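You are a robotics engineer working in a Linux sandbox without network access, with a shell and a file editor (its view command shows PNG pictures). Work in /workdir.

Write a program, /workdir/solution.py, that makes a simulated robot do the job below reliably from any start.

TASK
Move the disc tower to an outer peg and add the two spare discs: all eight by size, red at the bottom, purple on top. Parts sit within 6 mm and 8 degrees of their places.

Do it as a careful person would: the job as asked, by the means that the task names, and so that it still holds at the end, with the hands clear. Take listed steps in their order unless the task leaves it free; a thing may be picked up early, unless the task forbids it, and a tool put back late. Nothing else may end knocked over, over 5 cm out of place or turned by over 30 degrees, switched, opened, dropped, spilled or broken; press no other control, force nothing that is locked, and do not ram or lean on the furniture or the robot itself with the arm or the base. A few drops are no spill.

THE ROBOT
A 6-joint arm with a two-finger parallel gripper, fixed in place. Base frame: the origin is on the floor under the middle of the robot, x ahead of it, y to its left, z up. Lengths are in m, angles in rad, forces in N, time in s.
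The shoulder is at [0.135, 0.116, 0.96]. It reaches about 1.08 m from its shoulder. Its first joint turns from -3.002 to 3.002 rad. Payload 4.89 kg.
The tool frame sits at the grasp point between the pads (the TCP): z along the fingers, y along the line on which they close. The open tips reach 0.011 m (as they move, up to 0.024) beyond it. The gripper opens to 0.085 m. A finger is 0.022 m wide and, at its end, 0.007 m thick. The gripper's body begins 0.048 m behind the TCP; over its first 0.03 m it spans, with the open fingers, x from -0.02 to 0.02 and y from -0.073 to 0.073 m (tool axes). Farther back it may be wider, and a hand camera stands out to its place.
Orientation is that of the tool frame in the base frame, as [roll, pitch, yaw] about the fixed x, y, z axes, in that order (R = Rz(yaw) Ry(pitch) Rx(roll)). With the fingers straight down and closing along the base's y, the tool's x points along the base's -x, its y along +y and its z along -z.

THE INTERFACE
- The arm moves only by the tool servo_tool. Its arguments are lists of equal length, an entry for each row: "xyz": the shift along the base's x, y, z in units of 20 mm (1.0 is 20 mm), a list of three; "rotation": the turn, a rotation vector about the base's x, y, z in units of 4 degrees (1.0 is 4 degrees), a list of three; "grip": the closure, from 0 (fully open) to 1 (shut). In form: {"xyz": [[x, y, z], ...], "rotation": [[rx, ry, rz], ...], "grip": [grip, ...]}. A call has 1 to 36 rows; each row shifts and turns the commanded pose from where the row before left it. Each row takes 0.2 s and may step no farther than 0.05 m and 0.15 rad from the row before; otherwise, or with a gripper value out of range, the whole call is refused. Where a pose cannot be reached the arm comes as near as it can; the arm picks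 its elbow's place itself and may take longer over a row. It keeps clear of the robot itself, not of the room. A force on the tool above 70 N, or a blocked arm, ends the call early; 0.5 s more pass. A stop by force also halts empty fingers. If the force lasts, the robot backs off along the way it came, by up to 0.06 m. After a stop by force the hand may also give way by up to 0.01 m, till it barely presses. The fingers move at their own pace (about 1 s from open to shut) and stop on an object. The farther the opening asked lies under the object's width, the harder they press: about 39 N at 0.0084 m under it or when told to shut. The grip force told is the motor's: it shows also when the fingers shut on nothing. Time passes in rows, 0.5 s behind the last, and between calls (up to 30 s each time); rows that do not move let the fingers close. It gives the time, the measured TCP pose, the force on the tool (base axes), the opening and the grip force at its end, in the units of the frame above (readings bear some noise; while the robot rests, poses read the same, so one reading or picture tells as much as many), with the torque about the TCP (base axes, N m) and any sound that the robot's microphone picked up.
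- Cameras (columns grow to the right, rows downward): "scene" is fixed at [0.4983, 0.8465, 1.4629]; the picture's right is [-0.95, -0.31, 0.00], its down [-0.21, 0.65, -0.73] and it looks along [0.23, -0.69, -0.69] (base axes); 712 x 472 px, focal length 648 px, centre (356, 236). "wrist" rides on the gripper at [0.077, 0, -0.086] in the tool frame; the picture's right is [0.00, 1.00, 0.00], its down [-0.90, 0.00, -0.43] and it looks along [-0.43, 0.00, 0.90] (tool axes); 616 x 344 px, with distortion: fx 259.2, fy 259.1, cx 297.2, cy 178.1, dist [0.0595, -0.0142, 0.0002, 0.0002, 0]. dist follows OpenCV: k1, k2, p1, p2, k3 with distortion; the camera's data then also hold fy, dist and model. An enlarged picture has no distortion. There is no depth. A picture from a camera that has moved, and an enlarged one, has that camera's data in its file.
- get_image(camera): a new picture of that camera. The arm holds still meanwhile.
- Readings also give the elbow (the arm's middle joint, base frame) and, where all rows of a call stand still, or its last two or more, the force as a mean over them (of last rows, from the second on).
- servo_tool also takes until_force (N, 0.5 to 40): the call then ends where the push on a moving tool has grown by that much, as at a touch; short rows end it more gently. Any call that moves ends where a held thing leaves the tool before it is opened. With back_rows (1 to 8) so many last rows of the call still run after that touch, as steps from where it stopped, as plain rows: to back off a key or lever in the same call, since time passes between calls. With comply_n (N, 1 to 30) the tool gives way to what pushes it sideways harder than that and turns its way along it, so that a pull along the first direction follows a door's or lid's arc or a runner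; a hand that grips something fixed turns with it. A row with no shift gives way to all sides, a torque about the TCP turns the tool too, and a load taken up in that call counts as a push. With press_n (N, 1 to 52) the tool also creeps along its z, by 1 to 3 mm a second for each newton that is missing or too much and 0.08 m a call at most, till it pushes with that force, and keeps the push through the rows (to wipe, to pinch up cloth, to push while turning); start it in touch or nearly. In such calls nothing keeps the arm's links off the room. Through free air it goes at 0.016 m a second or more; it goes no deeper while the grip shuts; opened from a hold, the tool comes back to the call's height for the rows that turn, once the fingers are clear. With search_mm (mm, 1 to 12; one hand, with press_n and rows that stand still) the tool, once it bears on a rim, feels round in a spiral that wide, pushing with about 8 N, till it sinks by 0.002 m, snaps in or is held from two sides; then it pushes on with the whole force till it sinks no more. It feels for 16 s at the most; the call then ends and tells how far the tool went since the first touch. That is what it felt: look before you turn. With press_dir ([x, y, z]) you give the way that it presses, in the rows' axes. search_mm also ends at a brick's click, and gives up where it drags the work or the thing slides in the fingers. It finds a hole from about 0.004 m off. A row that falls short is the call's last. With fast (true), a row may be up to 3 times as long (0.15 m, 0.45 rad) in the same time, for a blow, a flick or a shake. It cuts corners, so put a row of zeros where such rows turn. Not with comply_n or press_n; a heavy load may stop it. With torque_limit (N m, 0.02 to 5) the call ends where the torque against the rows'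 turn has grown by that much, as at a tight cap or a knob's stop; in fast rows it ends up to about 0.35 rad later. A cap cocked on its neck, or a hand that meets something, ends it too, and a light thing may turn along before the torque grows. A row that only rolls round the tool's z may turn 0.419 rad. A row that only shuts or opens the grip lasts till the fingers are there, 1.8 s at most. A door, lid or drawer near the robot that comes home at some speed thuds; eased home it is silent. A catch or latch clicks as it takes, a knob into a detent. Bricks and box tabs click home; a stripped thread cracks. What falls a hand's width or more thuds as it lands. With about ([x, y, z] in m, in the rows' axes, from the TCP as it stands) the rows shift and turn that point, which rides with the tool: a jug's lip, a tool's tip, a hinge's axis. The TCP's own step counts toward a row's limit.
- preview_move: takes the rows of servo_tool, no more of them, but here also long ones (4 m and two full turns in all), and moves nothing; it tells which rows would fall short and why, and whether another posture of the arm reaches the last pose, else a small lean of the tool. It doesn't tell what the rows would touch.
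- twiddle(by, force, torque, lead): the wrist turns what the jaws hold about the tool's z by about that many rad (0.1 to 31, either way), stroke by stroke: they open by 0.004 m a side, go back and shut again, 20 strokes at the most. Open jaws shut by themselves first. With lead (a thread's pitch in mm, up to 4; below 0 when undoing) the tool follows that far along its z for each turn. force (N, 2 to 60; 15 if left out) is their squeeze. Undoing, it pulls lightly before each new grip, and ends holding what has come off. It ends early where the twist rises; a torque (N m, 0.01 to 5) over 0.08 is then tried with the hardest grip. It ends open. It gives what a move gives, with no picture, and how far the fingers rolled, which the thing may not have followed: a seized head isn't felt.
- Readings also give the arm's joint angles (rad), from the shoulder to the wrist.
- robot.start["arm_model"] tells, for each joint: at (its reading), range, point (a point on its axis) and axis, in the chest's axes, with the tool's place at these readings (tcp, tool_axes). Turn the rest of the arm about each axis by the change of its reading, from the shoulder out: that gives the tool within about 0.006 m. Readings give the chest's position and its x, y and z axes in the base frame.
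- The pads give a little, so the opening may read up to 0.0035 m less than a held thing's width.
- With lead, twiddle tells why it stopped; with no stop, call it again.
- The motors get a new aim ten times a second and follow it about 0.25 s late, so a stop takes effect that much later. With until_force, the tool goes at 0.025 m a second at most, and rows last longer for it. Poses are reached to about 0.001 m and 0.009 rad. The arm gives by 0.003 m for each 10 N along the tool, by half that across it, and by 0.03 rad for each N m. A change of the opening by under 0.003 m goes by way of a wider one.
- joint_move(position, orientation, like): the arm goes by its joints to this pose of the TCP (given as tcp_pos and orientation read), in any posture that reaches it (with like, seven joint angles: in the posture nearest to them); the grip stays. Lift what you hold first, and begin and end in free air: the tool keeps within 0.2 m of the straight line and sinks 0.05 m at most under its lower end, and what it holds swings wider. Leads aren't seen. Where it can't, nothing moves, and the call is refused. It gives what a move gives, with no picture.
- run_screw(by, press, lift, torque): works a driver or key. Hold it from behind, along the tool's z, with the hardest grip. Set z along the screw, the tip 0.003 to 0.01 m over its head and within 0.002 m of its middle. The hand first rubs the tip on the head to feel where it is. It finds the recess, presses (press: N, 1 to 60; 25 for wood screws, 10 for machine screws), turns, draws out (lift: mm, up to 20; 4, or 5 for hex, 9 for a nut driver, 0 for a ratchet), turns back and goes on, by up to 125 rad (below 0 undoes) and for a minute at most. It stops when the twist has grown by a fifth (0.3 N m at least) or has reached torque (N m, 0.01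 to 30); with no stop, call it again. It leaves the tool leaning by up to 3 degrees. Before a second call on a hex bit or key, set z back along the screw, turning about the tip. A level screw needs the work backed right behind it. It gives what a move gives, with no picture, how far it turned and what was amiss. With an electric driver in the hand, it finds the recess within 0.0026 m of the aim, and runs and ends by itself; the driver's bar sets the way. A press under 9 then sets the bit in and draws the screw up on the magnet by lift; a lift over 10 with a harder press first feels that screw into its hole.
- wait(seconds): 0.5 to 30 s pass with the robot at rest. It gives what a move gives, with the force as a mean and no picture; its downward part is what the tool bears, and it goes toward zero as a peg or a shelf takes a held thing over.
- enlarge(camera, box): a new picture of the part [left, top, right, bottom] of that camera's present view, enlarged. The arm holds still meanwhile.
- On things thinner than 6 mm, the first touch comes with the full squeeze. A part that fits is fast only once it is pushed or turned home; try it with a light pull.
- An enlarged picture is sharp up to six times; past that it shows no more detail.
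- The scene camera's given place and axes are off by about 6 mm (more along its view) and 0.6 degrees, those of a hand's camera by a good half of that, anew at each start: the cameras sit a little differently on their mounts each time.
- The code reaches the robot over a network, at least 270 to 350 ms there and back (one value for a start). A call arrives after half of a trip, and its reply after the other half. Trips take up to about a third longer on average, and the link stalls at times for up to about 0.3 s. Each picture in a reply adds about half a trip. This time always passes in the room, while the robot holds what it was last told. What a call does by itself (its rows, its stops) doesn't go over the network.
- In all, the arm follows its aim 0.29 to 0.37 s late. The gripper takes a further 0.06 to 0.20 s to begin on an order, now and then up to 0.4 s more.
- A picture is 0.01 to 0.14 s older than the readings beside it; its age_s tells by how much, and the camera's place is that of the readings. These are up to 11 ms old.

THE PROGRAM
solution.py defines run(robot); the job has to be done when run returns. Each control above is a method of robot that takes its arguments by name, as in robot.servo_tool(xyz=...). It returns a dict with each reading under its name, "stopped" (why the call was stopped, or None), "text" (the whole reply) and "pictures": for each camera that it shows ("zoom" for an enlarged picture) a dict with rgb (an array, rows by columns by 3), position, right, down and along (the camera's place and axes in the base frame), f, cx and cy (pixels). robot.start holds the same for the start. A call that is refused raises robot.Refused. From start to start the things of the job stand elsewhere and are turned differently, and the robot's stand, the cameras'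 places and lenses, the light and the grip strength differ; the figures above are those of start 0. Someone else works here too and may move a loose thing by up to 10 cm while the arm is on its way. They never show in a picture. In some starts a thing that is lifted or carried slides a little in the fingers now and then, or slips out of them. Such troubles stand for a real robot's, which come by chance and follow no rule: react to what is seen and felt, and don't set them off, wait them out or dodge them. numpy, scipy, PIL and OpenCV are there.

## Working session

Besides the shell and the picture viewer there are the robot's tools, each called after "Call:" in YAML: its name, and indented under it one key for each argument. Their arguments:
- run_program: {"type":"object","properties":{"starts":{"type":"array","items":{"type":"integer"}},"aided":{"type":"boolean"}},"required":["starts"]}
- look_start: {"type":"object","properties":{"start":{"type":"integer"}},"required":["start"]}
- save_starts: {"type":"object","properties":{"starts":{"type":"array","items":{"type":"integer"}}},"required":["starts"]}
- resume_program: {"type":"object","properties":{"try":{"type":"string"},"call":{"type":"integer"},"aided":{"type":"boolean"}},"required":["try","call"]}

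Start 0 reads:
clock: 0.0
tcp_pos: [0.5016, -0.1266, 1.097]
orientation: [3.141, 0.0, -3.142]
force: [-0.8, 0.3, -0.4]
wrist_torque: [-0.02, 0.05, -0.03]
width: 0.0854
finger_force: 0.0
joint angles: [-0.576, -0.119, 0.0, 1.799, 1.682, 1.571, -0.576]
elbow: [0.0245, 0.0331, 1.3836]
chest position: [-0.0002, -0.0001, 0.96]
chest axes: [[1.0, 0.0004, 0.0], [-0.0004, 1.0, 0.0], [0.0, 0.0, 1.0]]
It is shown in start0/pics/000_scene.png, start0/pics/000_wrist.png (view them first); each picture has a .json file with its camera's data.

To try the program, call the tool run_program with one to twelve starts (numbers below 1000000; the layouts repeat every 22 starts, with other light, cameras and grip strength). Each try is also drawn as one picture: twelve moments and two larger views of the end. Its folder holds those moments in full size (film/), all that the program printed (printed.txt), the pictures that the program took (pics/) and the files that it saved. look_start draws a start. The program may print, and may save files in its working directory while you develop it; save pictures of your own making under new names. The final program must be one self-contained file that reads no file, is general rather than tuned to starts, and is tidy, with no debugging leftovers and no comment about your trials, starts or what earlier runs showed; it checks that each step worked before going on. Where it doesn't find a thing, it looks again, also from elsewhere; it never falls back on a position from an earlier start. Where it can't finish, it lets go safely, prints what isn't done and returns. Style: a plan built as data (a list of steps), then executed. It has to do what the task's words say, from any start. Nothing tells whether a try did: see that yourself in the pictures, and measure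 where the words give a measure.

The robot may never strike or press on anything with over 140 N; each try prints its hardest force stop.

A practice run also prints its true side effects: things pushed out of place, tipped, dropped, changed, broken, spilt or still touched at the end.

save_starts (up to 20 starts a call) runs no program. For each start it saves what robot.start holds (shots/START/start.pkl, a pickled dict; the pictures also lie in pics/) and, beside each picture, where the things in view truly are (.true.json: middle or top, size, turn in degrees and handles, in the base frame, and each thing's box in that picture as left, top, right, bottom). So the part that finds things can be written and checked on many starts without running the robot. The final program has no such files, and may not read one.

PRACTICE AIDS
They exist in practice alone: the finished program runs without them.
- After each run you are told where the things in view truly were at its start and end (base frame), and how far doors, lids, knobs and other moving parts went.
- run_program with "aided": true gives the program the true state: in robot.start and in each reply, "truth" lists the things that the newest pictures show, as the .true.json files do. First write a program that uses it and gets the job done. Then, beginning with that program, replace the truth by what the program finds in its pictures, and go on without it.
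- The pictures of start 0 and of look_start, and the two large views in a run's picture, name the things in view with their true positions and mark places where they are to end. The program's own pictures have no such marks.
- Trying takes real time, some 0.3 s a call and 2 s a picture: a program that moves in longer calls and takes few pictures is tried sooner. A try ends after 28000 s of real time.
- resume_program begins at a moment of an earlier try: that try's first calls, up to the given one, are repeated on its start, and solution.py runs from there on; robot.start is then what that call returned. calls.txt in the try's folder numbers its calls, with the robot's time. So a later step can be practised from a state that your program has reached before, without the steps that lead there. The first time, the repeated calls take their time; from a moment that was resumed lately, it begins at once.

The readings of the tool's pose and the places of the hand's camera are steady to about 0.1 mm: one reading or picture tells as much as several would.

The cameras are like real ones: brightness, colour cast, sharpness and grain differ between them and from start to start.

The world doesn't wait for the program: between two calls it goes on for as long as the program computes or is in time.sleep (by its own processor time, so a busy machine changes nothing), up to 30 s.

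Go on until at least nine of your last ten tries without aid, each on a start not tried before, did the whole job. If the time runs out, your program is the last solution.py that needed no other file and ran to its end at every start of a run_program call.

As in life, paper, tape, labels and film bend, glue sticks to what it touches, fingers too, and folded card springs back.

```bash
cd /workdir; ls -laR . | head -50; cat start0/pics/*.json; nproc; python3 -V
```

```text
.:
total 16
drwxr-xr-x  4 agent agent 4096 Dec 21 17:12 .
drwxr-xr-x 22 root  root  4096 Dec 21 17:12 ..
drwxr-xr-x  2 agent agent 4096 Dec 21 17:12 pics
drwxr-xr-x  3 agent agent 4096 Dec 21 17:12 start0

./pics:
total 8
drwxr-xr-x 2 agent agent 4096 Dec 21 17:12 .
drwxr-xr-x 4 agent agent 4096 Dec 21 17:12 ..

./start0:
total 12
drwxr-xr-x 3 agent agent 4096 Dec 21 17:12 .
drwxr-xr-x 4 agent agent 4096 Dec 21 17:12 ..
drwxr-xr-x 2 agent agent 4096 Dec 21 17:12 pics

./start0/pics:
total 716
drwxr-xr-x 2 agent agent   4096 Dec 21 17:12 .
drwxr-xr-x 3 agent agent   4096 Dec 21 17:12 ..
-rw-r--r-- 1 agent agent    199 Jan  1  1970 000_scene.json
-rw-r--r-- 1 agent agent 469737 Jan  1  1970 000_scene.png
-rw-r--r-- 1 agent agent    276 Jan  1  1970 000_wrist.json
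-rw-r--r-- 1 agent agent 244596 Jan  1  1970 000_wrist.png
{"position": [0.4983, 0.8465, 1.4629], "right": [-0.9506, -0.3106, 0.0], "down": [-0.2138, 0.6543, -0.7254], "along": [0.2253, -0.6895, -0.6884], "f": 648.4, "cx": 356.0, "cy": 236.0, "age_s": 0.077}{"position": [0.4261, -0.1264, 1.1828], "right": [-0.0003, 1.0, -0.0006], "down": [0.9029, 0.0006, 0.4298], "along": [0.4298, -0.0005, -0.9029], "f": 259.2, "cx": 297.2, "cy": 178.1, "fy": 259.1, "dist": [0.0595, -0.0142, 0.0002, 0.0002, 0], "model": "radial", "age_s": 0.027}2
Python 3.13.15
```

View /workdir/start0/pics/000_scene.png

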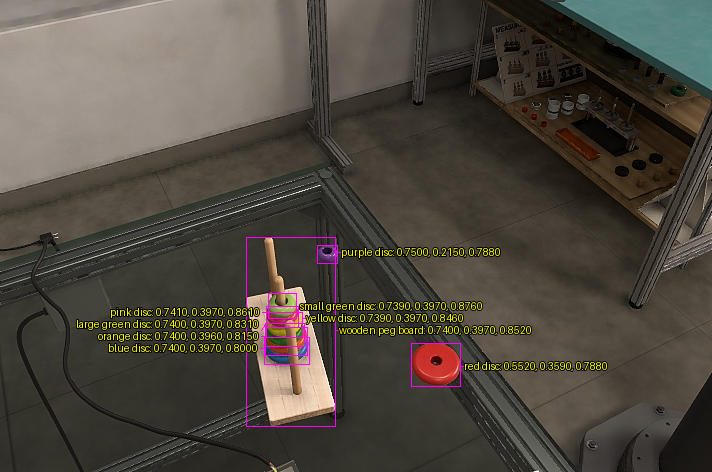

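View /workdir/start0/pics/000_wrist.png

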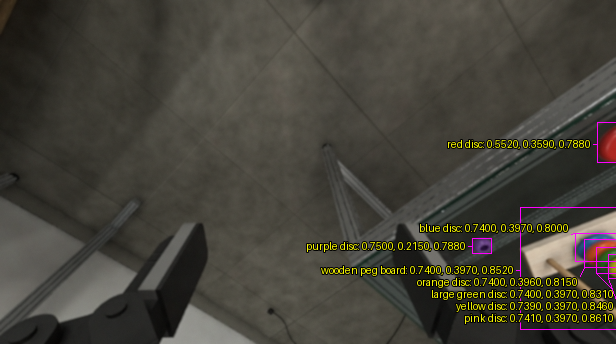

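Call:
save_starts:
  starts: [0,1,2,3,4,5,6,7,8,9,10,11,12,13,14,15,16,17,18,19]

```text
shots/0: start.pkl, pics/000_scene.true.json, pics/000_wrist.true.json
shots/1: start.pkl, pics/000_scene.true.json, pics/000_wrist.true.json
shots/2: start.pkl, pics/000_scene.true.json, pics/000_wrist.true.json
shots/3: start.pkl, pics/000_scene.true.json, pics/000_wrist.true.json
shots/4: start.pkl, pics/000_scene.true.json, pics/000_wrist.true.json
shots/5: start.pkl, pics/000_scene.true.json, pics/000_wrist.true.json
shots/6: start.pkl, pics/000_scene.true.json, pics/000_wrist.true.json
shots/7: start.pkl, pics/000_scene.true.json, pics/000_wrist.true.json
shots/8: start.pkl, pics/000_scene.true.json, pics/000_wrist.true.json
shots/9: start.pkl, pics/000_scene.true.json, pics/000_wrist.true.json
shots/10: start.pkl, pics/000_scene.true.json, pics/000_wrist.true.json
shots/11: start.pkl, pics/000_scene.true.json, pics/000_wrist.true.json
shots/12: start.pkl, pics/000_scene.true.json, pics/000_wrist.true.json
shots/13: start.pkl, pics/000_scene.true.json, pics/000_wrist.true.json
shots/14: start.pkl, pics/000_scene.true.json, pics/000_wrist.true.json
shots/15: start.pkl, pics/000_scene.true.json, pics/000_wrist.true.json
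shots/16: start.pkl, pics/000_scene.true.json, pics/000_wrist.true.json
shots/17: start.pkl, pics/000_scene.true.json, pics/000_wrist.true.json
shots/18: start.pkl, pics/000_scene.true.json, pics/000_wrist.true.json
shots/19: start.pkl, pics/000_scene.true.json, pics/000_wrist.true.json
```

Call:
look_start:
  start: 1

```text
clock: 0.0
tcp_pos: [0.6071, 0.0775, 1.062]
orientation: [3.141, 0.0, -3.142]
force: [-0.4, -0.3, 0.4]
wrist_torque: [0.02, -0.04, 0.02]
width: 0.0852
finger_force: 0.1
joint angles: [-0.105, 0.122, 0.0, 1.648, 1.77, 1.571, -0.105]
elbow: [0.1117, 0.0021, 1.3824]
chest position: [-0.0001, 0.0001, 0.96]
chest axes: [[1.0, 0.0004, 0.0], [-0.0004, 1.0, 0.0], [0.0, 0.0, 1.0]]
pictures: runs/002_start1/pics/000_scene.png, runs/002_start1/pics/000_wrist.png
```

```bash
cd /workdir; ls -R shots/0 runs; cat shots/0/pics/000_scene.true.json; echo; python3 -c "
import pickle
s=pickle.load(open('shots/0/start.pkl','rb'))
for k,v in s.items():
    if k=='pictures':
        for c,p in v.items(): print(c,{a:(b if a!='rgb' else b.shape) for a,b in p.items()})
    else: print(k,v)
"
```

```text
runs:
002_start1

runs/002_start1:
pics

runs/002_start1/pics:
000_scene.json
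000_scene.png
000_wrist.json
000_wrist.png

shots/0:
pics
start.pkl

shots/0/pics:
000_scene.json
000_scene.png
000_scene.true.json
000_wrist.json
000_wrist.png
000_wrist.true.json
{"time_s": 0.0, "things": [{"name": "wooden peg board", "centre": [0.74, 0.397, 0.852], "size": [0.201, 0.079, 0.145], "yaw": 123.0, "tilt": 0, "foot_top_z": [0.78, 0.925], "box": [246, 237, 335, 426]}, {"name": "red disc", "centre": [0.552, 0.359, 0.788], "size": [0.063, 0.063, 0.015], "yaw": 150.0, "tilt": 0, "foot_top_z": [0.78, 0.795], "box": [411, 343, 460, 386]}, {"name": "blue disc", "centre": [0.74, 0.397, 0.8], "size": [0.058, 0.058, 0.015], "yaw": 125.0, "tilt": 0, "foot_top_z": [0.792, 0.808], "box": [264, 337, 309, 364]}, {"name": "orange disc", "centre": [0.74, 0.396, 0.815], "size": [0.054, 0.054, 0.015], "yaw": 142.0, "tilt": 0, "foot_top_z": [0.808, 0.823], "box": [265, 327, 307, 355]}, {"name": "large green disc", "centre": [0.74, 0.397, 0.831], "size": [0.049, 0.049, 0.015], "yaw": 159.0, "tilt": 0, "foot_top_z": [0.823, 0.838], "box": [265, 323, 304, 346]}, {"name": "yellow disc", "centre": [0.739, 0.397, 0.846], "size": [0.044, 0.044, 0.015], "yaw": 176.0, "tilt": 0, "foot_top_z": [0.838, 0.853], "box": [266, 312, 302, 337]}, {"name": "pink disc", "centre": [0.741, 0.397, 0.861], "size": [0.04, 0.04, 0.015], "yaw": -167.0, "tilt": 0, "foot_top_z": [0.853, 0.869], "box": [266, 306, 298, 327]}, {"name": "small green disc", "centre": [0.739, 0.397, 0.876], "size": [0.035, 0.035, 0.015], "yaw": -150.0, "tilt": 0, "foot_top_z": [0.869, 0.884], "box": [268, 293, 296, 318]}, {"name": "purple disc", "centre": [0.75, 0.215, 0.788], "size": [0.03, 0.03, 0.015], "yaw": 77.0, "tilt": 0, "foot_top_z": [0.78, 0.795], "box": [317, 245, 337, 263]}]}
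stopped None
text clock: 0.0
tcp_pos: [0.5016, -0.1266, 1.097]
orientation: [3.141, 0.0, -3.142]
force: [-0.8, 0.3, -0.4]
wrist_torque: [-0.02, 0.05, -0.03]
width: 0.0854
finger_force: 0.0
joint angles: [-0.576, -0.119, 0.0, 1.799, 1.682, 1.571, -0.576]
elbow: [0.0245, 0.0331, 1.3836]
chest position: [-0.0002, -0.0001, 0.96]
chest axes: [[1.0, 0.0004, 0.0], [-0.0004, 1.0, 0.0], [0.0, 0.0, 1.0]]
clock 0.0
tcp_pos [0.5016, -0.1266, 1.097]
orientation [3.141, 0.0, -3.142]
force [-0.8, 0.3, -0.4]
wrist_torque [-0.02, 0.05, -0.03]
width 0.0854
finger_force 0.0
joint angles [-0.576, -0.119, 0.0, 1.799, 1.682, 1.571, -0.576]
elbow [0.0245, 0.0331, 1.3836]
chest position [-0.0002, -0.0001, 0.96]
chest axes [[1.0, 0.0004, 0.0], [-0.0004, 1.0, 0.0], [0.0, 0.0, 1.0]]
scene {'position': array([0.4983, 0.8465, 1.4629]), 'right': array([-0.9506, -0.3106,  0.    ]), 'down': array([-0.2138,  0.6543, -0.7254]), 'along': array([ 0.2253, -0.6895, -0.6884]), 'f': 648.4, 'cx': 356.0, 'cy': 236.0, 'age_s': 0.077, 'rgb': (472, 712, 3)}
wrist {'position': array([ 0.4261, -0.1264,  1.1828]), 'right': array([-3.e-04,  1.e+00, -6.e-04]), 'down': array([9.029e-01, 6.000e-04, 4.298e-01]), 'along': array([ 4.298e-01, -5.000e-04, -9.029e-01]), 'f': 259.2, 'cx': 297.2, 'cy': 178.1, 'fy': 259.1, 'dist': array([ 0.0595, -0.0142,  0.0002,  0.0002,  0.    ]), 'model': 'radial', 'age_s': 0.027, 'rgb': (344, 616, 3)}
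arm_model {'at': [-0.57578, -0.11833, 0.0, 1.79996, 1.6818, 1.5708, -0.57631], 'range': [[-2.96706, 2.96706], [-1.65806, 1.95477], [0.0, 0.0], [0.03491, 2.86234], [-1.15192, 4.76475], [-2.96706, 2.96706], [-3.05433, 3.05433]], 'point': [[0.06, 0.0, 0.0], [0.1351, 0.1157, 0.0], [0.1351, 0.1157, 0.0], [0.0217, 0.0332, 0.422], [0.3485, -0.1789, 0.3787], [0.4177, -0.0724, 0.3787], [0.5015, -0.1269, 0.2787]], 'axis': [[0.0, 0.0, 1.0], [0.5445, 0.8388, 0.0], [0.0, 0.0, 0.0], [0.5445, 0.8388, 0.0], [-0.5445, -0.8388, 0.0], [-0.8388, 0.5445, -0.0001], [0.0001, 0.0, -1.0]], 'slides': [False, False, False, False, False, False, False], 'tcp': [0.5016, -0.1269, 0.1367], 'tool_axes': [[-1.0, -0.0004, -0.0001], [-0.0004, 1.0, 0.0], [0.0001, 0.0, -1.0]]}
```

View /workdir/runs/002_start1/pics/000_scene.png

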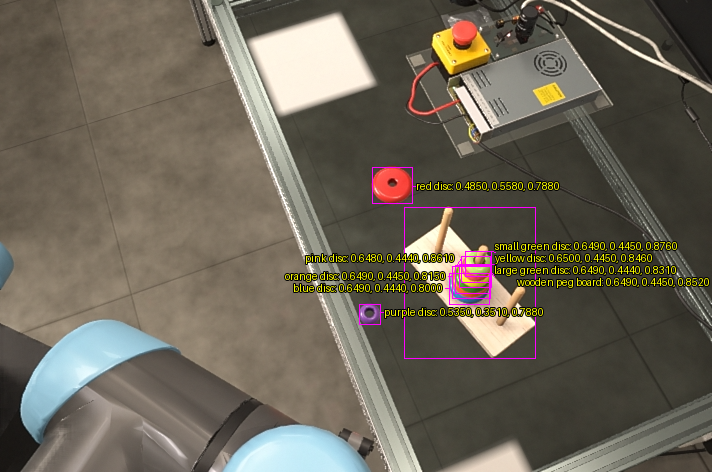

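Call:
save_starts:
  starts: [20,21]

```text
shots/20: start.pkl, pics/000_scene.true.json, pics/000_wrist.true.json
shots/21: start.pkl, pics/000_scene.true.json, pics/000_wrist.true.json
```

```bash
cd /workdir; cat > mont.py <<'E'
import pickle,json,numpy as np,cv2
for grp in range(4):
    ims=[]
    for i in range(grp*6,min(22,grp*6+6)):
        s=pickle.load(open(f'shots/{i}/start.pkl','rb'))
        im=s['pictures']['scene']['rgb'].copy()
        print(i,im.shape,s['pictures']['wrist']['rgb'].shape)
        im=cv2.resize(im,(712,472))
        cv2.putText(im,str(i),(10,30),0,1,(255,255,0),2)
        ims.append(im)
    while len(ims)<6: ims.append(np.zeros_like(ims[0]))
    m=np.vstack([np.hstack(ims[k:k+2]) for k in (0,2,4)])
    cv2.imwrite(f'm{grp}.png',m[...,::-1])
for i in range(22):
    s=pickle.load(open(f'shots/{i}/start.pkl','rb'))
    t=json.load(open(f'shots/{i}/pics/000_scene.true.json'))['things']
    d={x['name']:x for x in t}
    b=d.get('wooden peg board')
    print(i,'tcp',s['tcp_pos'],'cam',s['pictures']['scene']['position'],s['pictures']['scene']['f'],s['pictures']['wrist']['f'],'chest',s['chest position'])
    print('    board',b and (b['centre'],b['size'],b['yaw'],b['foot_top_z']),[(n,x['centre'],x['size'][0]) for n,x in d.items() if n in('red disc','purple disc','blue disc')],len(t), [n for n in d if 'disc' not in n])
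E
python3 mont.py
```

```text
0 (472, 712, 3) (344, 616, 3)
1 (472, 712, 3) (344, 616, 3)
2 (472, 712, 3) (344, 616, 3)
3 (472, 712, 3) (344, 616, 3)
4 (472, 712, 3) (344, 616, 3)
5 (472, 712, 3) (344, 616, 3)
6 (472, 712, 3) (344, 616, 3)
7 (472, 712, 3) (344, 616, 3)
8 (472, 712, 3) (344, 616, 3)
9 (472, 712, 3) (344, 616, 3)
10 (472, 712, 3) (344, 616, 3)
11 (472, 712, 3) (344, 616, 3)
12 (472, 712, 3) (344, 616, 3)
13 (472, 712, 3) (344, 616, 3)
14 (472, 712, 3) (344, 616, 3)
15 (472, 712, 3) (344, 616, 3)
16 (472, 712, 3) (344, 616, 3)
17 (472, 712, 3) (344, 616, 3)
18 (472, 712, 3) (344, 616, 3)
19 (472, 712, 3) (344, 616, 3)
20 (472, 712, 3) (344, 616, 3)
21 (472, 712, 3) (344, 616, 3)
0 tcp [0.5016, -0.1266, 1.097] cam [0.4983 0.8465 1.4629] 648.4 259.2 chest [-0.0002, -0.0001, 0.96]
    board ([0.74, 0.397, 0.852], [0.201, 0.079, 0.145], 123.0, [0.78, 0.925]) [('red disc', [0.552, 0.359, 0.788], 0.063), ('blue disc', [0.74, 0.397, 0.8], 0.058), ('purple disc', [0.75, 0.215, 0.788], 0.03)] 9 ['wooden peg board']
1 tcp [0.6071, 0.0775, 1.062] cam [0.6348 0.0789 1.6639] 648.4 259.2 chest [-0.0001, 0.0001, 0.96]
    board ([0.649, 0.445, 0.852], [0.201, 0.079, 0.145], -30.0, [0.78, 0.925]) [('red disc', [0.485, 0.558, 0.788], 0.063), ('blue disc', [0.649, 0.444, 0.8], 0.058), ('purple disc', [0.535, 0.351, 0.788], 0.03)] 9 ['wooden peg board']
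2 tcp [0.5694, 0.2516, 1.0918] cam [0.1717 0.9577 1.6393] 648.4 259.2 chest [-0.0001, -0.0001, 0.9601]
    board ([0.726, 0.334, 0.852], [0.201, 0.079, 0.145], -142.0, [0.78, 0.925]) [('red disc', [0.551, 0.391, 0.788], 0.063), ('blue disc', [0.725, 0.334, 0.8], 0.058), ('purple disc', [0.748, 0.219, 0.788], 0.03)] 9 ['wooden peg board']
3 tcp [0.5592, -0.0656, 1.1029] cam [0.872  0.1637 1.7435] 646.6 259.2 chest [0.0002, -0.0, 0.9601]
    board ([0.697, 0.508, 0.852], [0.201, 0.079, 0.145], -48.0, [0.78, 0.925]) [('red disc', [0.508, 0.563, 0.788], 0.063), ('blue disc', [0.697, 0.508, 0.8], 0.058), ('purple disc', [0.794, 0.409, 0.788], 0.03)] 9 ['wooden peg board']
4 tcp [0.2137, 0.5235, 1.1363] cam [0.3658 0.3127 1.7588] 648.4 259.2 chest [0.0001, -0.0, 0.96]
    board ([0.712, 0.466, 0.852], [0.201, 0.079, 0.145], -69.0, [0.78, 0.925]) [('red disc', [0.533, 0.588, 0.788], 0.063), ('blue disc', [0.712, 0.465, 0.8], 0.058), ('purple disc', [0.795, 0.34, 0.788], 0.03)] 9 ['wooden peg board']
5 tcp [0.2996, 0.3819, 1.0346] cam [ 0.5675 -0.1279  1.5551] 648.4 259.2 chest [0.0, 0.0, 0.9599]
    board ([0.596, 0.468, 0.852], [0.201, 0.079, 0.145], 148.0, [0.78, 0.925]) [('red disc', [0.392, 0.555, 0.788], 0.063), ('blue disc', [0.595, 0.468, 0.8], 0.058), ('purple disc', [0.78, 0.332, 0.788], 0.03)] 9 ['wooden peg board']
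6 tcp [0.5824, -0.0278, 1.0378] cam [0.4413 0.0718 1.6968] 648.4 259.2 chest [0.0001, 0.0001, 0.96]
    board ([0.783, 0.455, 0.852], [0.201, 0.079, 0.145], -50.0, [0.78, 0.925]) [('red disc', [0.656, 0.568, 0.788], 0.063), ('blue disc', [0.783, 0.454, 0.8], 0.058), ('purple disc', [0.758, 0.348, 0.788], 0.03)] 9 ['wooden peg board']
7 tcp [0.5604, -0.0104, 1.079] cam [0.3841 0.7391 1.5471] 648.4 259.2 chest [0.0, 0.0, 0.96]
    board ([0.807, 0.324, 0.852], [0.201, 0.079, 0.145], -125.0, [0.78, 0.925]) [('red disc', [0.606, 0.458, 0.788], 0.063), ('blue disc', [0.807, 0.324, 0.8], 0.058), ('purple disc', [0.731, 0.183, 0.788], 0.03)] 9 ['wooden peg board']
8 tcp [0.3526, 0.3165, 1.08] cam [0.4257 0.3627 1.6907] 648.4 259.2 chest [0.0002, -0.0, 0.9599]
    board ([0.766, 0.51, 0.852], [0.201, 0.079, 0.145], -70.0, [0.78, 0.925]) [('red disc', [0.556, 0.588, 0.788], 0.063), ('blue disc', [0.765, 0.51, 0.8], 0.058), ('purple disc', [0.833, 0.328, 0.788], 0.03)] 9 ['wooden peg board']
9 tcp [0.5226, 0.2028, 1.0451] cam [0.4922 0.2457 1.7354] 648.4 259.2 chest [-0.0, 0.0001, 0.9599]
    board ([0.759, 0.482, 0.852], [0.201, 0.079, 0.145], -167.0, [0.78, 0.925]) [('red disc', [0.583, 0.634, 0.788], 0.063), ('blue disc', [0.759, 0.482, 0.8], 0.058), ('purple disc', [0.918, 0.397, 0.788], 0.03)] 9 ['wooden peg board']
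10 tcp [0.5568, 0.0614, 1.1206] cam [ 0.6939 -0.0718  1.6288] 648.4 259.2 chest [0.0, -0.0, 0.9601]
    board ([0.768, 0.499, 0.852], [0.201, 0.079, 0.145], 154.0, [0.78, 0.925]) [('red disc', [0.587, 0.657, 0.788], 0.063), ('blue disc', [0.768, 0.499, 0.8], 0.058), ('purple disc', [0.719, 0.371, 0.788], 0.03)] 9 ['wooden peg board']
11 tcp [0.5248, 0.1969, 1.1098] cam [0.9316 0.8757 1.3895] 619.3 259.2 chest [0.0001, -0.0001, 0.9599]
    board ([0.682, 0.426, 0.852], [0.201, 0.079, 0.145], -39.0, [0.78, 0.925]) [('red disc', [0.553, 0.561, 0.788], 0.063), ('blue disc', [0.682, 0.425, 0.8], 0.058), ('purple disc', [0.824, 0.265, 0.788], 0.03)] 9 ['wooden peg board']
12 tcp [0.3852, 0.2942, 1.0479] cam [0.458  0.1566 1.6407] 648.4 259.2 chest [0.0002, 0.0001, 0.96]
    board ([0.713, 0.373, 0.852], [0.201, 0.079, 0.145], 157.0, [0.78, 0.925]) [('red disc', [0.517, 0.436, 0.788], 0.063), ('blue disc', [0.713, 0.373, 0.8], 0.058), ('purple disc', [0.744, 0.195, 0.788], 0.03)] 9 ['wooden peg board']
13 tcp [0.3461, 0.4264, 1.0916] cam [0.541  0.6821 1.684 ] 648.4 259.2 chest [0.0001, 0.0001, 0.9599]
    board ([0.738, 0.499, 0.852], [0.201, 0.079, 0.145], -148.0, [0.78, 0.925]) [('red disc', [0.526, 0.507, 0.788], 0.063), ('blue disc', [0.737, 0.499, 0.8], 0.058), ('purple disc', [0.859, 0.427, 0.788], 0.03)] 9 ['wooden peg board']
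14 tcp [0.5378, -0.0071, 1.128] cam [0.3365 0.2784 1.7177] 648.4 259.2 chest [0.0, -0.0, 0.96]
    board ([0.79, 0.414, 0.852], [0.201, 0.079, 0.145], 33.0, [0.78, 0.925]) [('red disc', [0.539, 0.486, 0.788], 0.063), ('blue disc', [0.79, 0.414, 0.8], 0.058), ('purple disc', [0.87, 0.22, 0.788], 0.03)] 9 ['wooden peg board']
15 tcp [0.5094, 0.3033, 1.1284] cam [0.3442 0.4318 1.6537] 648.4 259.2 chest [0.0001, -0.0001, 0.9599]
    board ([0.734, 0.564, 0.852], [0.201, 0.079, 0.145], -80.0, [0.78, 0.925]) [('red disc', [0.563, 0.655, 0.788], 0.063), ('blue disc', [0.734, 0.563, 0.8], 0.058), ('purple disc', [0.836, 0.438, 0.788], 0.03)] 9 ['wooden peg board']
16 tcp [0.5129, -0.1915, 1.0552] cam [ 0.4404 -0.0364  1.7566] 648.4 259.2 chest [0.0, -0.0001, 0.9599]
    board ([0.877, 0.254, 0.852], [0.201, 0.079, 0.145], 3.0, [0.78, 0.925]) [('red disc', [0.599, 0.324, 0.788], 0.063), ('blue disc', [0.878, 0.253, 0.8], 0.058), ('purple disc', [0.818, 0.113, 0.788], 0.03)] 9 ['wooden peg board']
17 tcp [0.4502, 0.2917, 1.0836] cam [0.8198 0.1006 1.6645] 648.4 259.2 chest [-0.0, -0.0, 0.96]
    board ([0.769, 0.423, 0.852], [0.201, 0.079, 0.145], 129.0, [0.78, 0.925]) [('red disc', [0.617, 0.52, 0.788], 0.063), ('blue disc', [0.769, 0.424, 0.8], 0.058), ('purple disc', [0.886, 0.337, 0.788], 0.03)] 9 ['wooden peg board']
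18 tcp [0.3101, 0.4669, 1.1414] cam [0.5438 0.2383 1.7497] 648.4 259.2 chest [-0.0001, -0.0002, 0.9599]
    board ([0.734, 0.374, 0.852], [0.201, 0.079, 0.145], -9.0, [0.78, 0.925]) [('red disc', [0.615, 0.514, 0.788], 0.063), ('blue disc', [0.734, 0.374, 0.8], 0.058), ('purple disc', [0.84, 0.276, 0.788], 0.03)] 9 ['wooden peg board']
19 tcp [0.5542, 0.0817, 1.0601] cam [0.3586 0.2333 1.6775] 648.4 259.2 chest [0.0001, 0.0003, 0.9601]
    board ([0.709, 0.569, 0.852], [0.201, 0.079, 0.145], -68.0, [0.78, 0.925]) [('red disc', [0.583, 0.471, 0.788], 0.063), ('blue disc', [0.709, 0.568, 0.8], 0.058), ('purple disc', [0.795, 0.42, 0.788], 0.03)] 9 ['wooden peg board']
20 tcp [0.2449, 0.391, 1.0559] cam [0.2267 0.7687 1.5423] 648.4 259.2 chest [0.0, 0.0, 0.96]
    board ([0.71, 0.362, 0.852], [0.201, 0.079, 0.145], 14.0, [0.78, 0.925]) [('red disc', [0.575, 0.483, 0.788], 0.063), ('blue disc', [0.711, 0.362, 0.8], 0.058), ('purple disc', [0.766, 0.186, 0.788], 0.03)] 9 ['wooden peg board']
21 tcp [0.1143, 0.4493, 1.0455] cam [0.1679 0.3334 1.7106] 648.4 259.2 chest [0.0001, 0.0001, 0.9599]
    board ([0.652, 0.529, 0.852], [0.201, 0.079, 0.145], -40.0, [0.78, 0.925]) [('red disc', [0.497, 0.505, 0.788], 0.063), ('blue disc', [0.652, 0.529, 0.8], 0.058), ('purple disc', [0.7, 0.336, 0.788], 0.03)] 9 ['wooden peg board']
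```

View /workdir/m0.png

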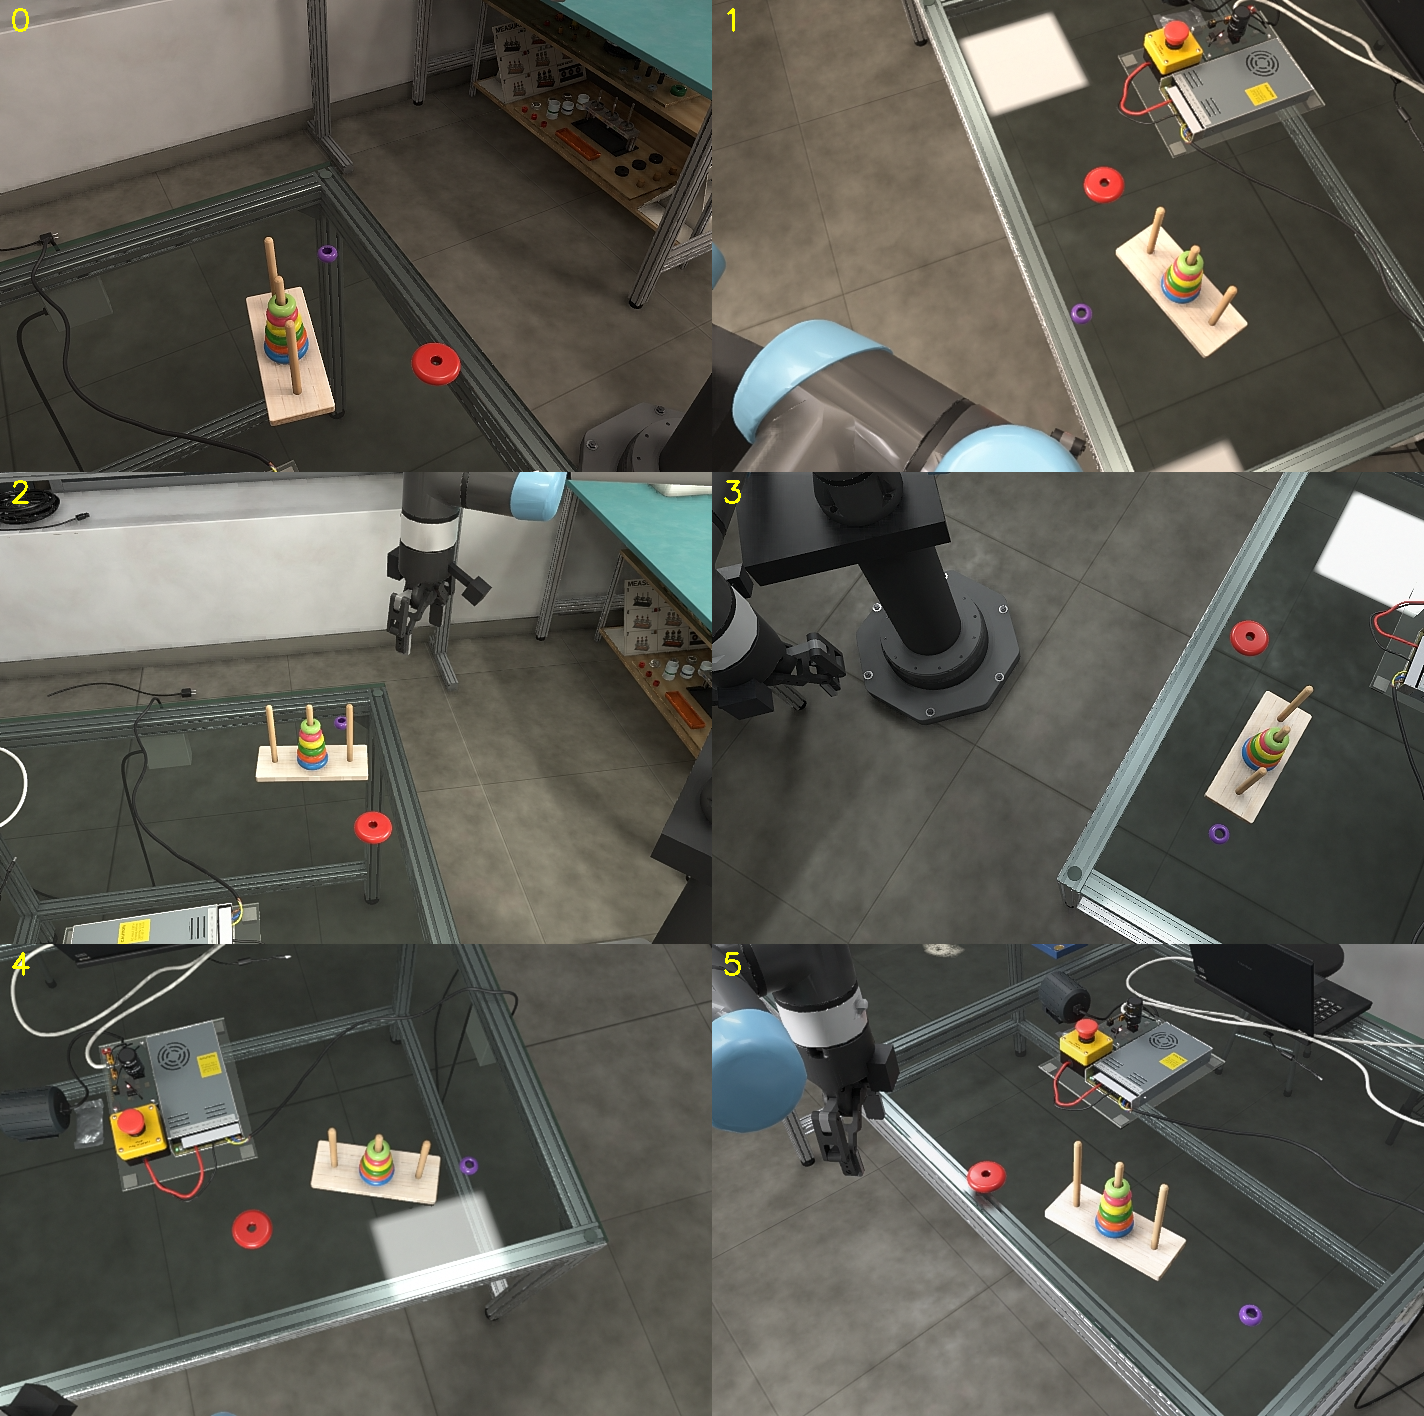

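View /workdir/m1.png

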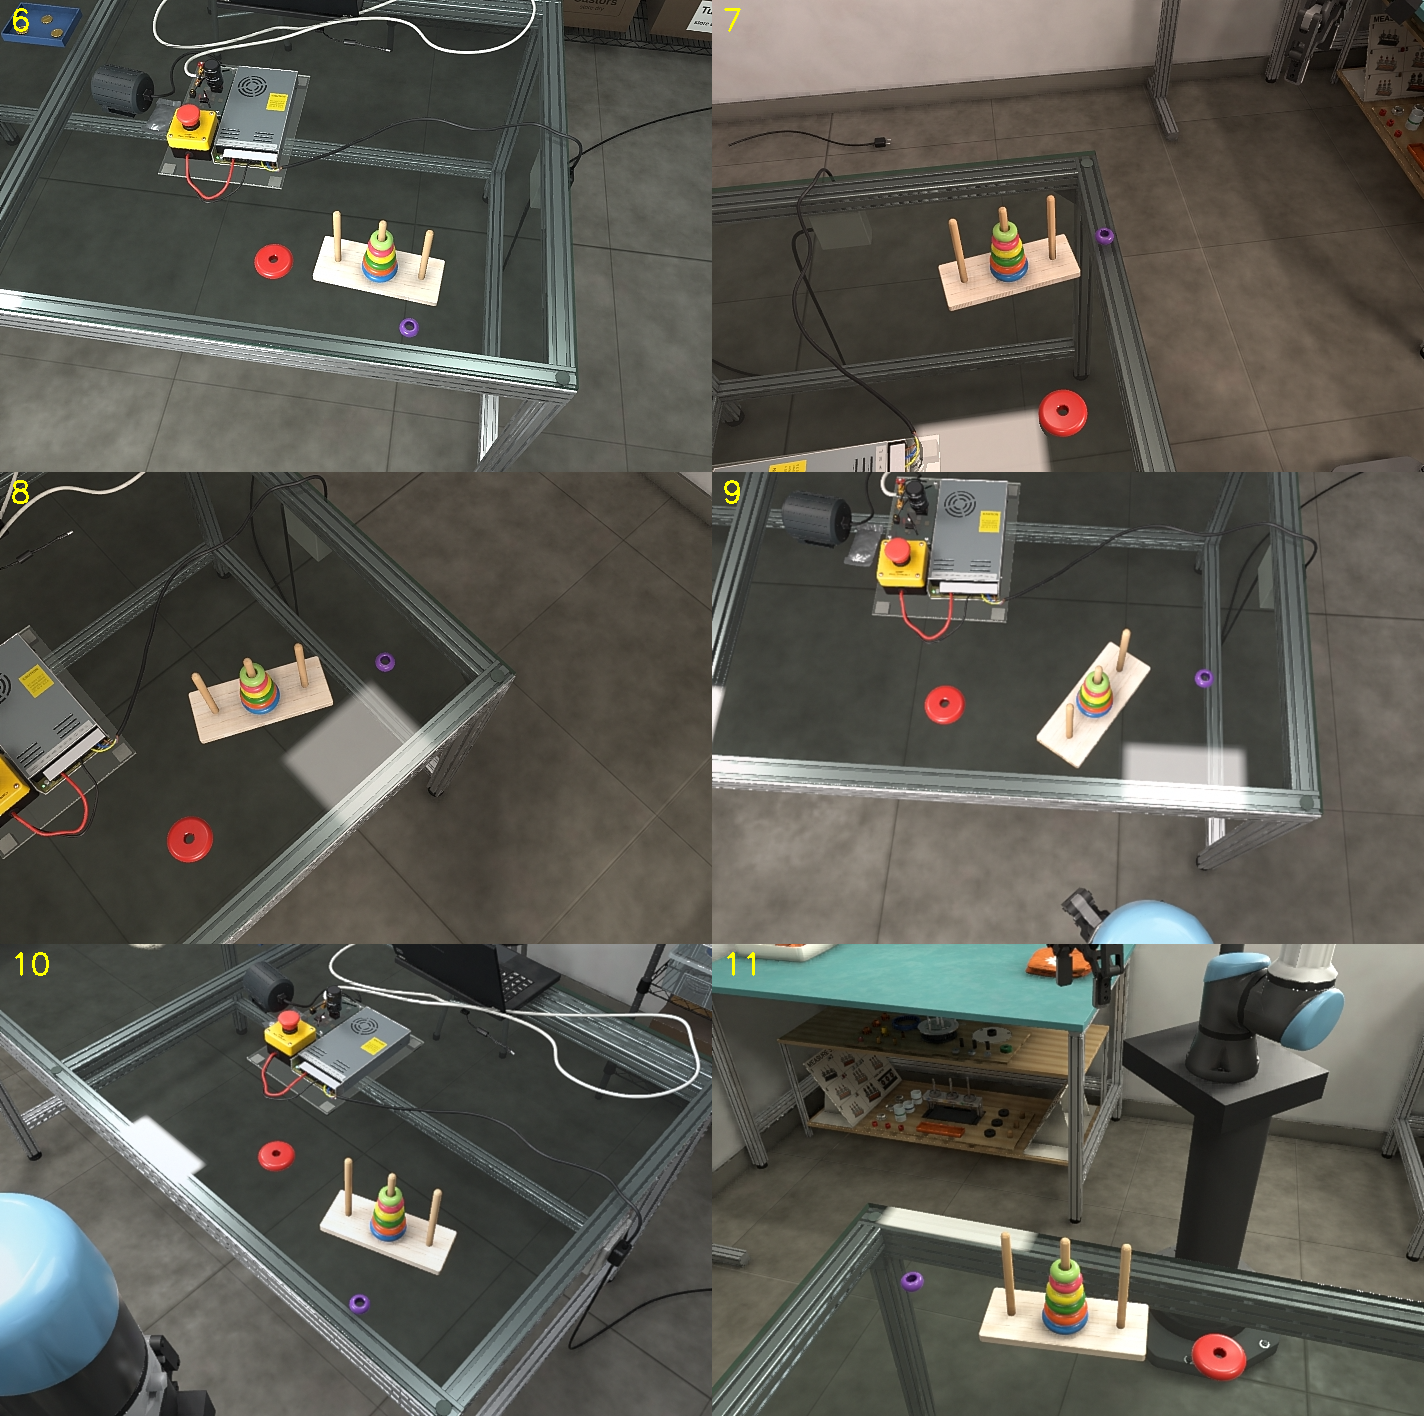

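View /workdir/m2.png

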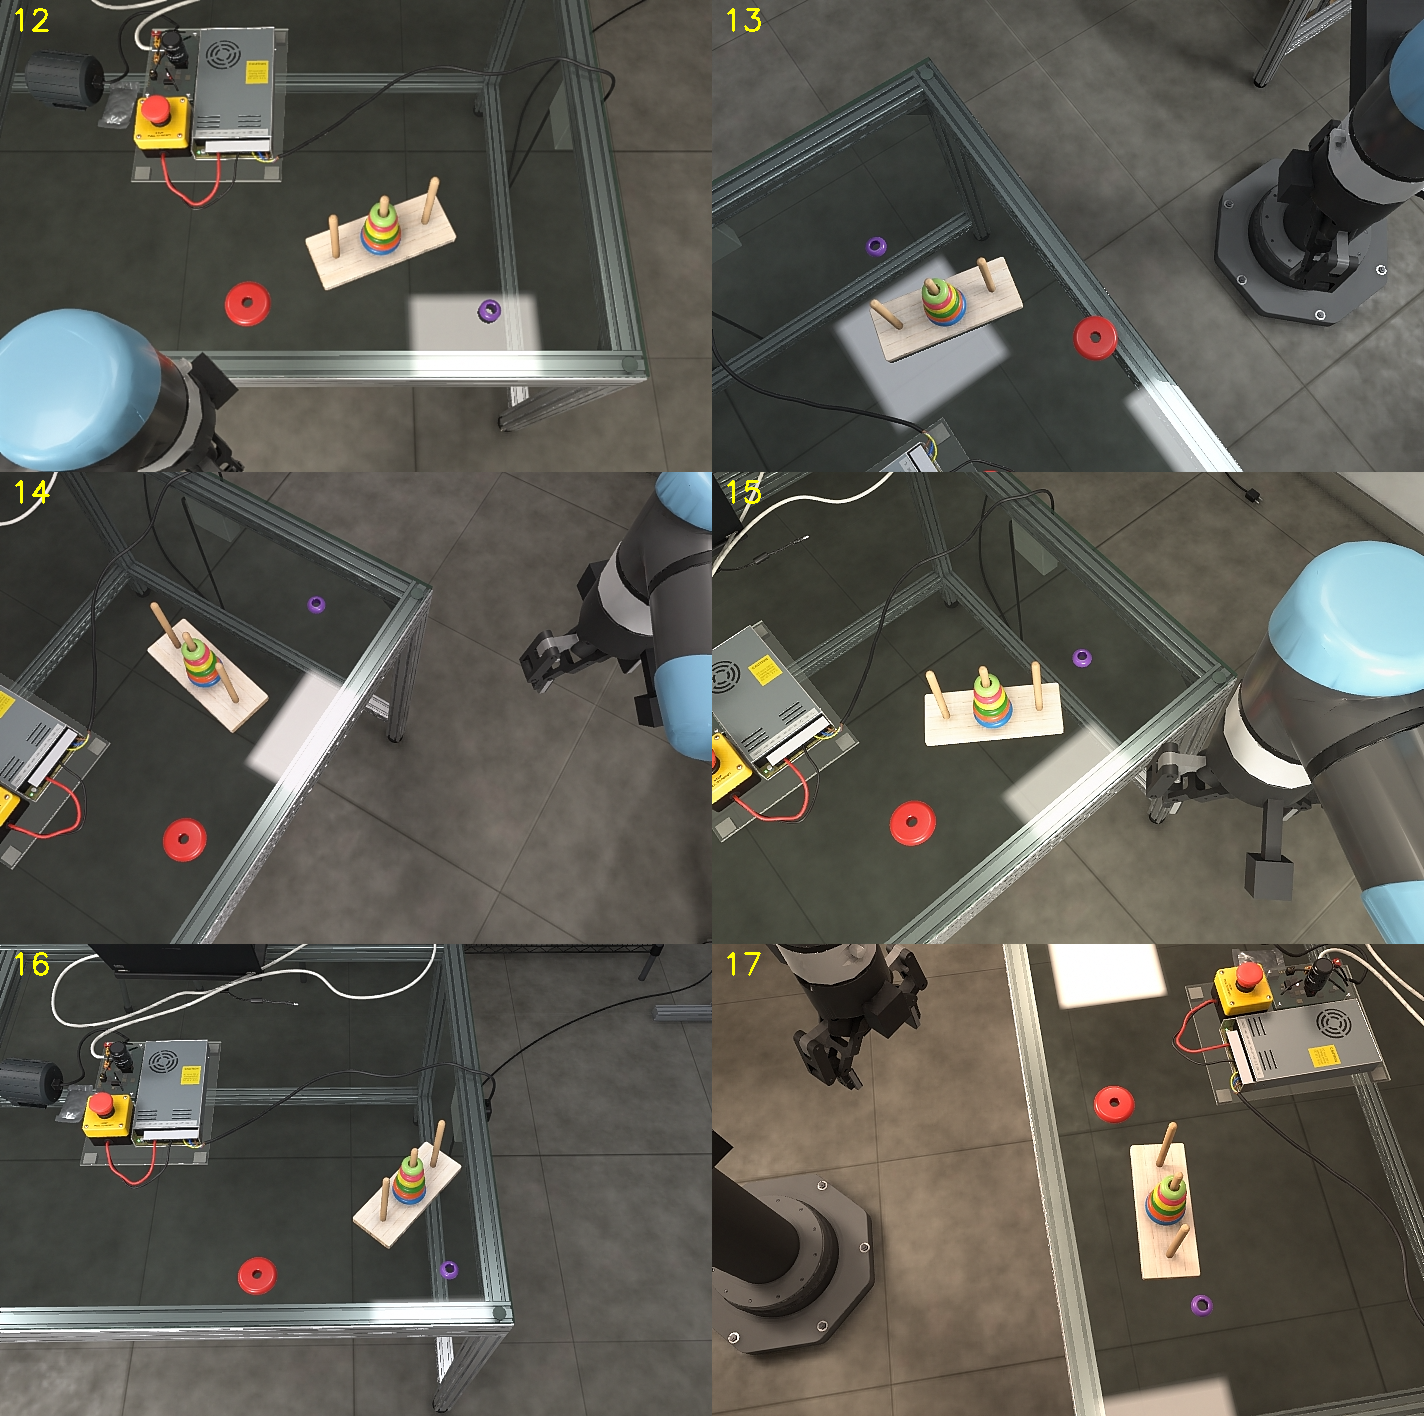

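View /workdir/m3.png

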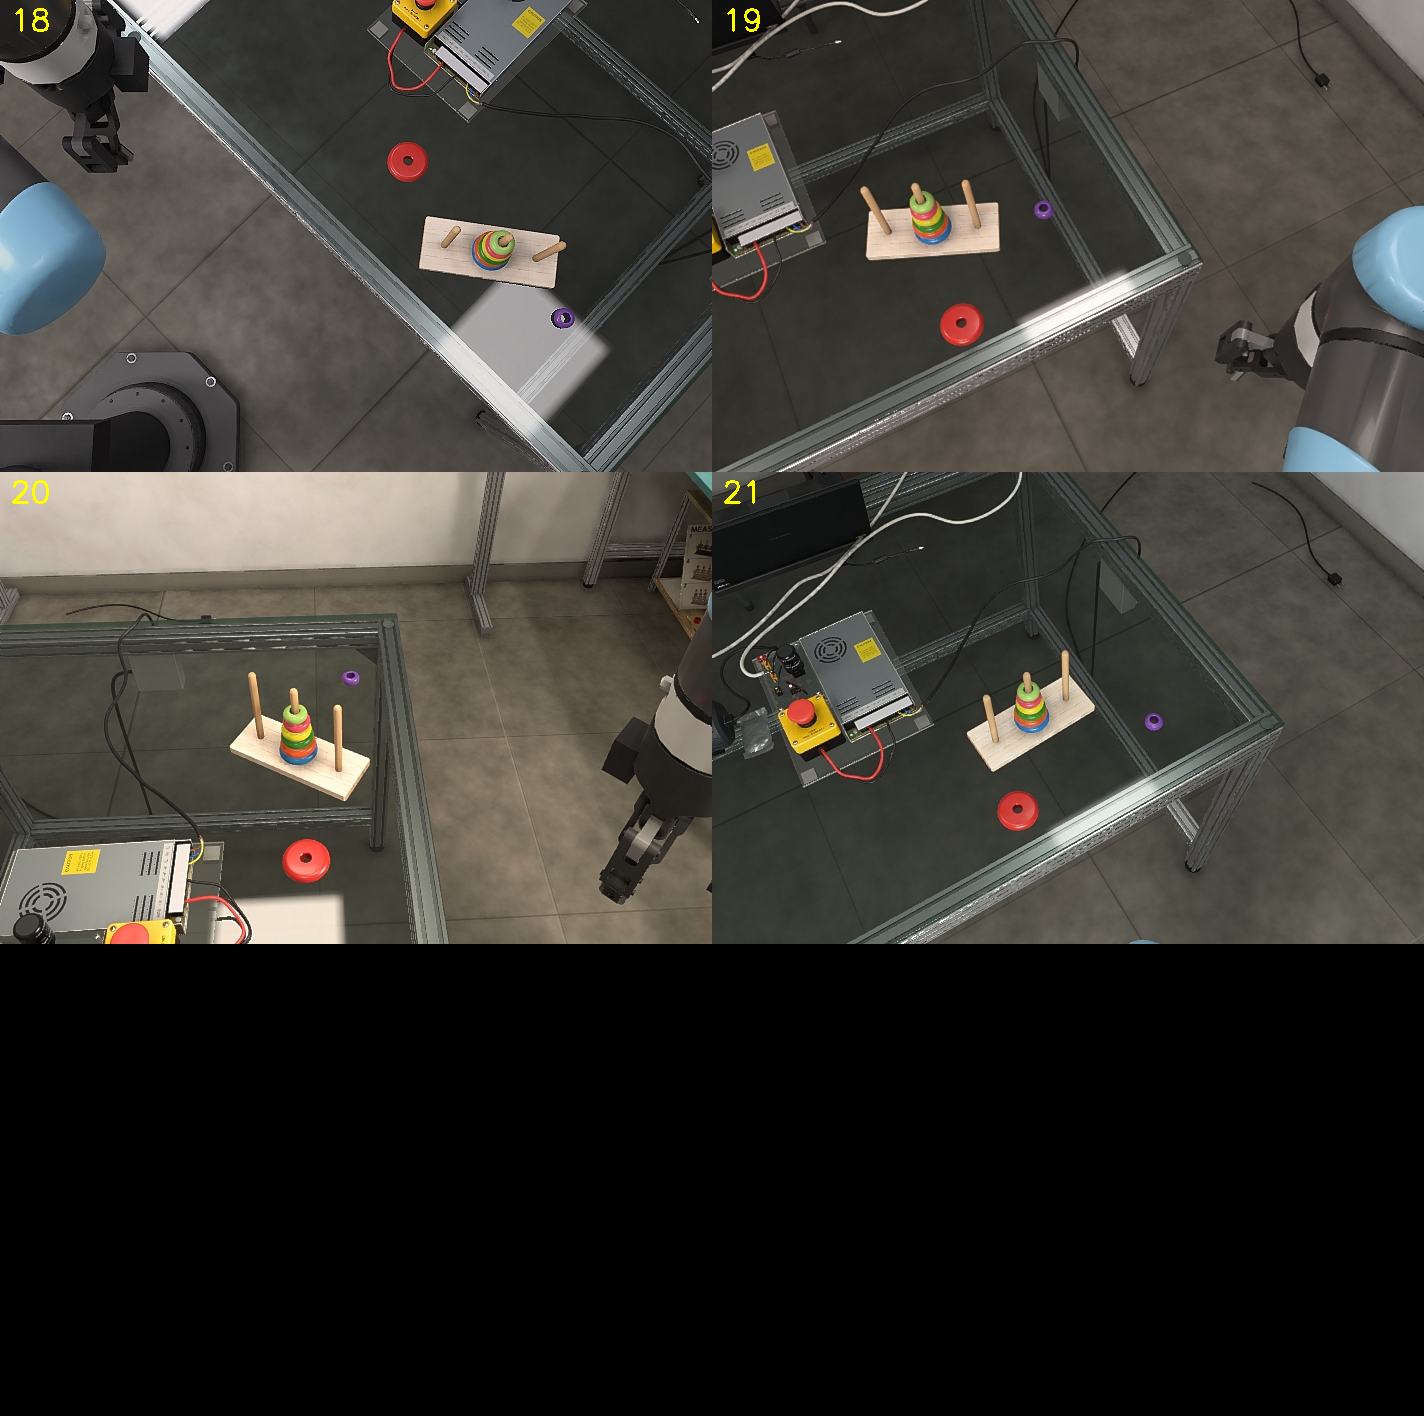

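```bash
cd /workdir; cat > solution.py <<'E'
import numpy as np, time
def run(robot):
    print([a for a in dir(robot) if not a.startswith('_')])
    print(robot.start.keys())
    print(robot.start.get('truth'))
    r=robot.enlarge(camera='scene',box=[245,215,380,320])
    print(r['text'], {k:(v if k!='rgb' else v.shape) for k,v in r['pictures']['zoom'].items()})
    r=robot.enlarge(camera='scene',box=[345,325,405,385])
    print(r['text'], {k:(v if k!='rgb' else v.shape) for k,v in r['pictures']['zoom'].items()})
    r=robot.enlarge(camera='scene',box=[340,20,540,200])
    r=robot.enlarge(camera='wrist',box=[100,150,500,344])
    print(r['text'], {k:(v if k!='rgb' else v.shape) for k,v in r['pictures']['zoom'].items()})
    r=robot.servo_tool(xyz=[[0,0,0]]*4,rotation=[[0,0,1.5]]*4,grip=[0]*4)
    print(r['text'],r.keys(),r.get('pictures',{}).keys())
    r=robot.enlarge(camera='scene',box=[340,20,540,200])
    r=robot.servo_tool(xyz=[[0,0,0]]*15,rotation=[[0,0,1.5]]*15,grip=[0.5]*15)
    r=robot.enlarge(camera='scene',box=[340,20,540,200])
    r=robot.get_image(camera='wrist')
    print(r['text'],r.keys(),r.get('pictures',{}).keys())
    r=robot.preview_move(xyz=[[5,0,0],[25,0,0]],rotation=[[0,0,0]]*2,grip=[0,0])
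    print(r)
E
```

```text
(no output)
```

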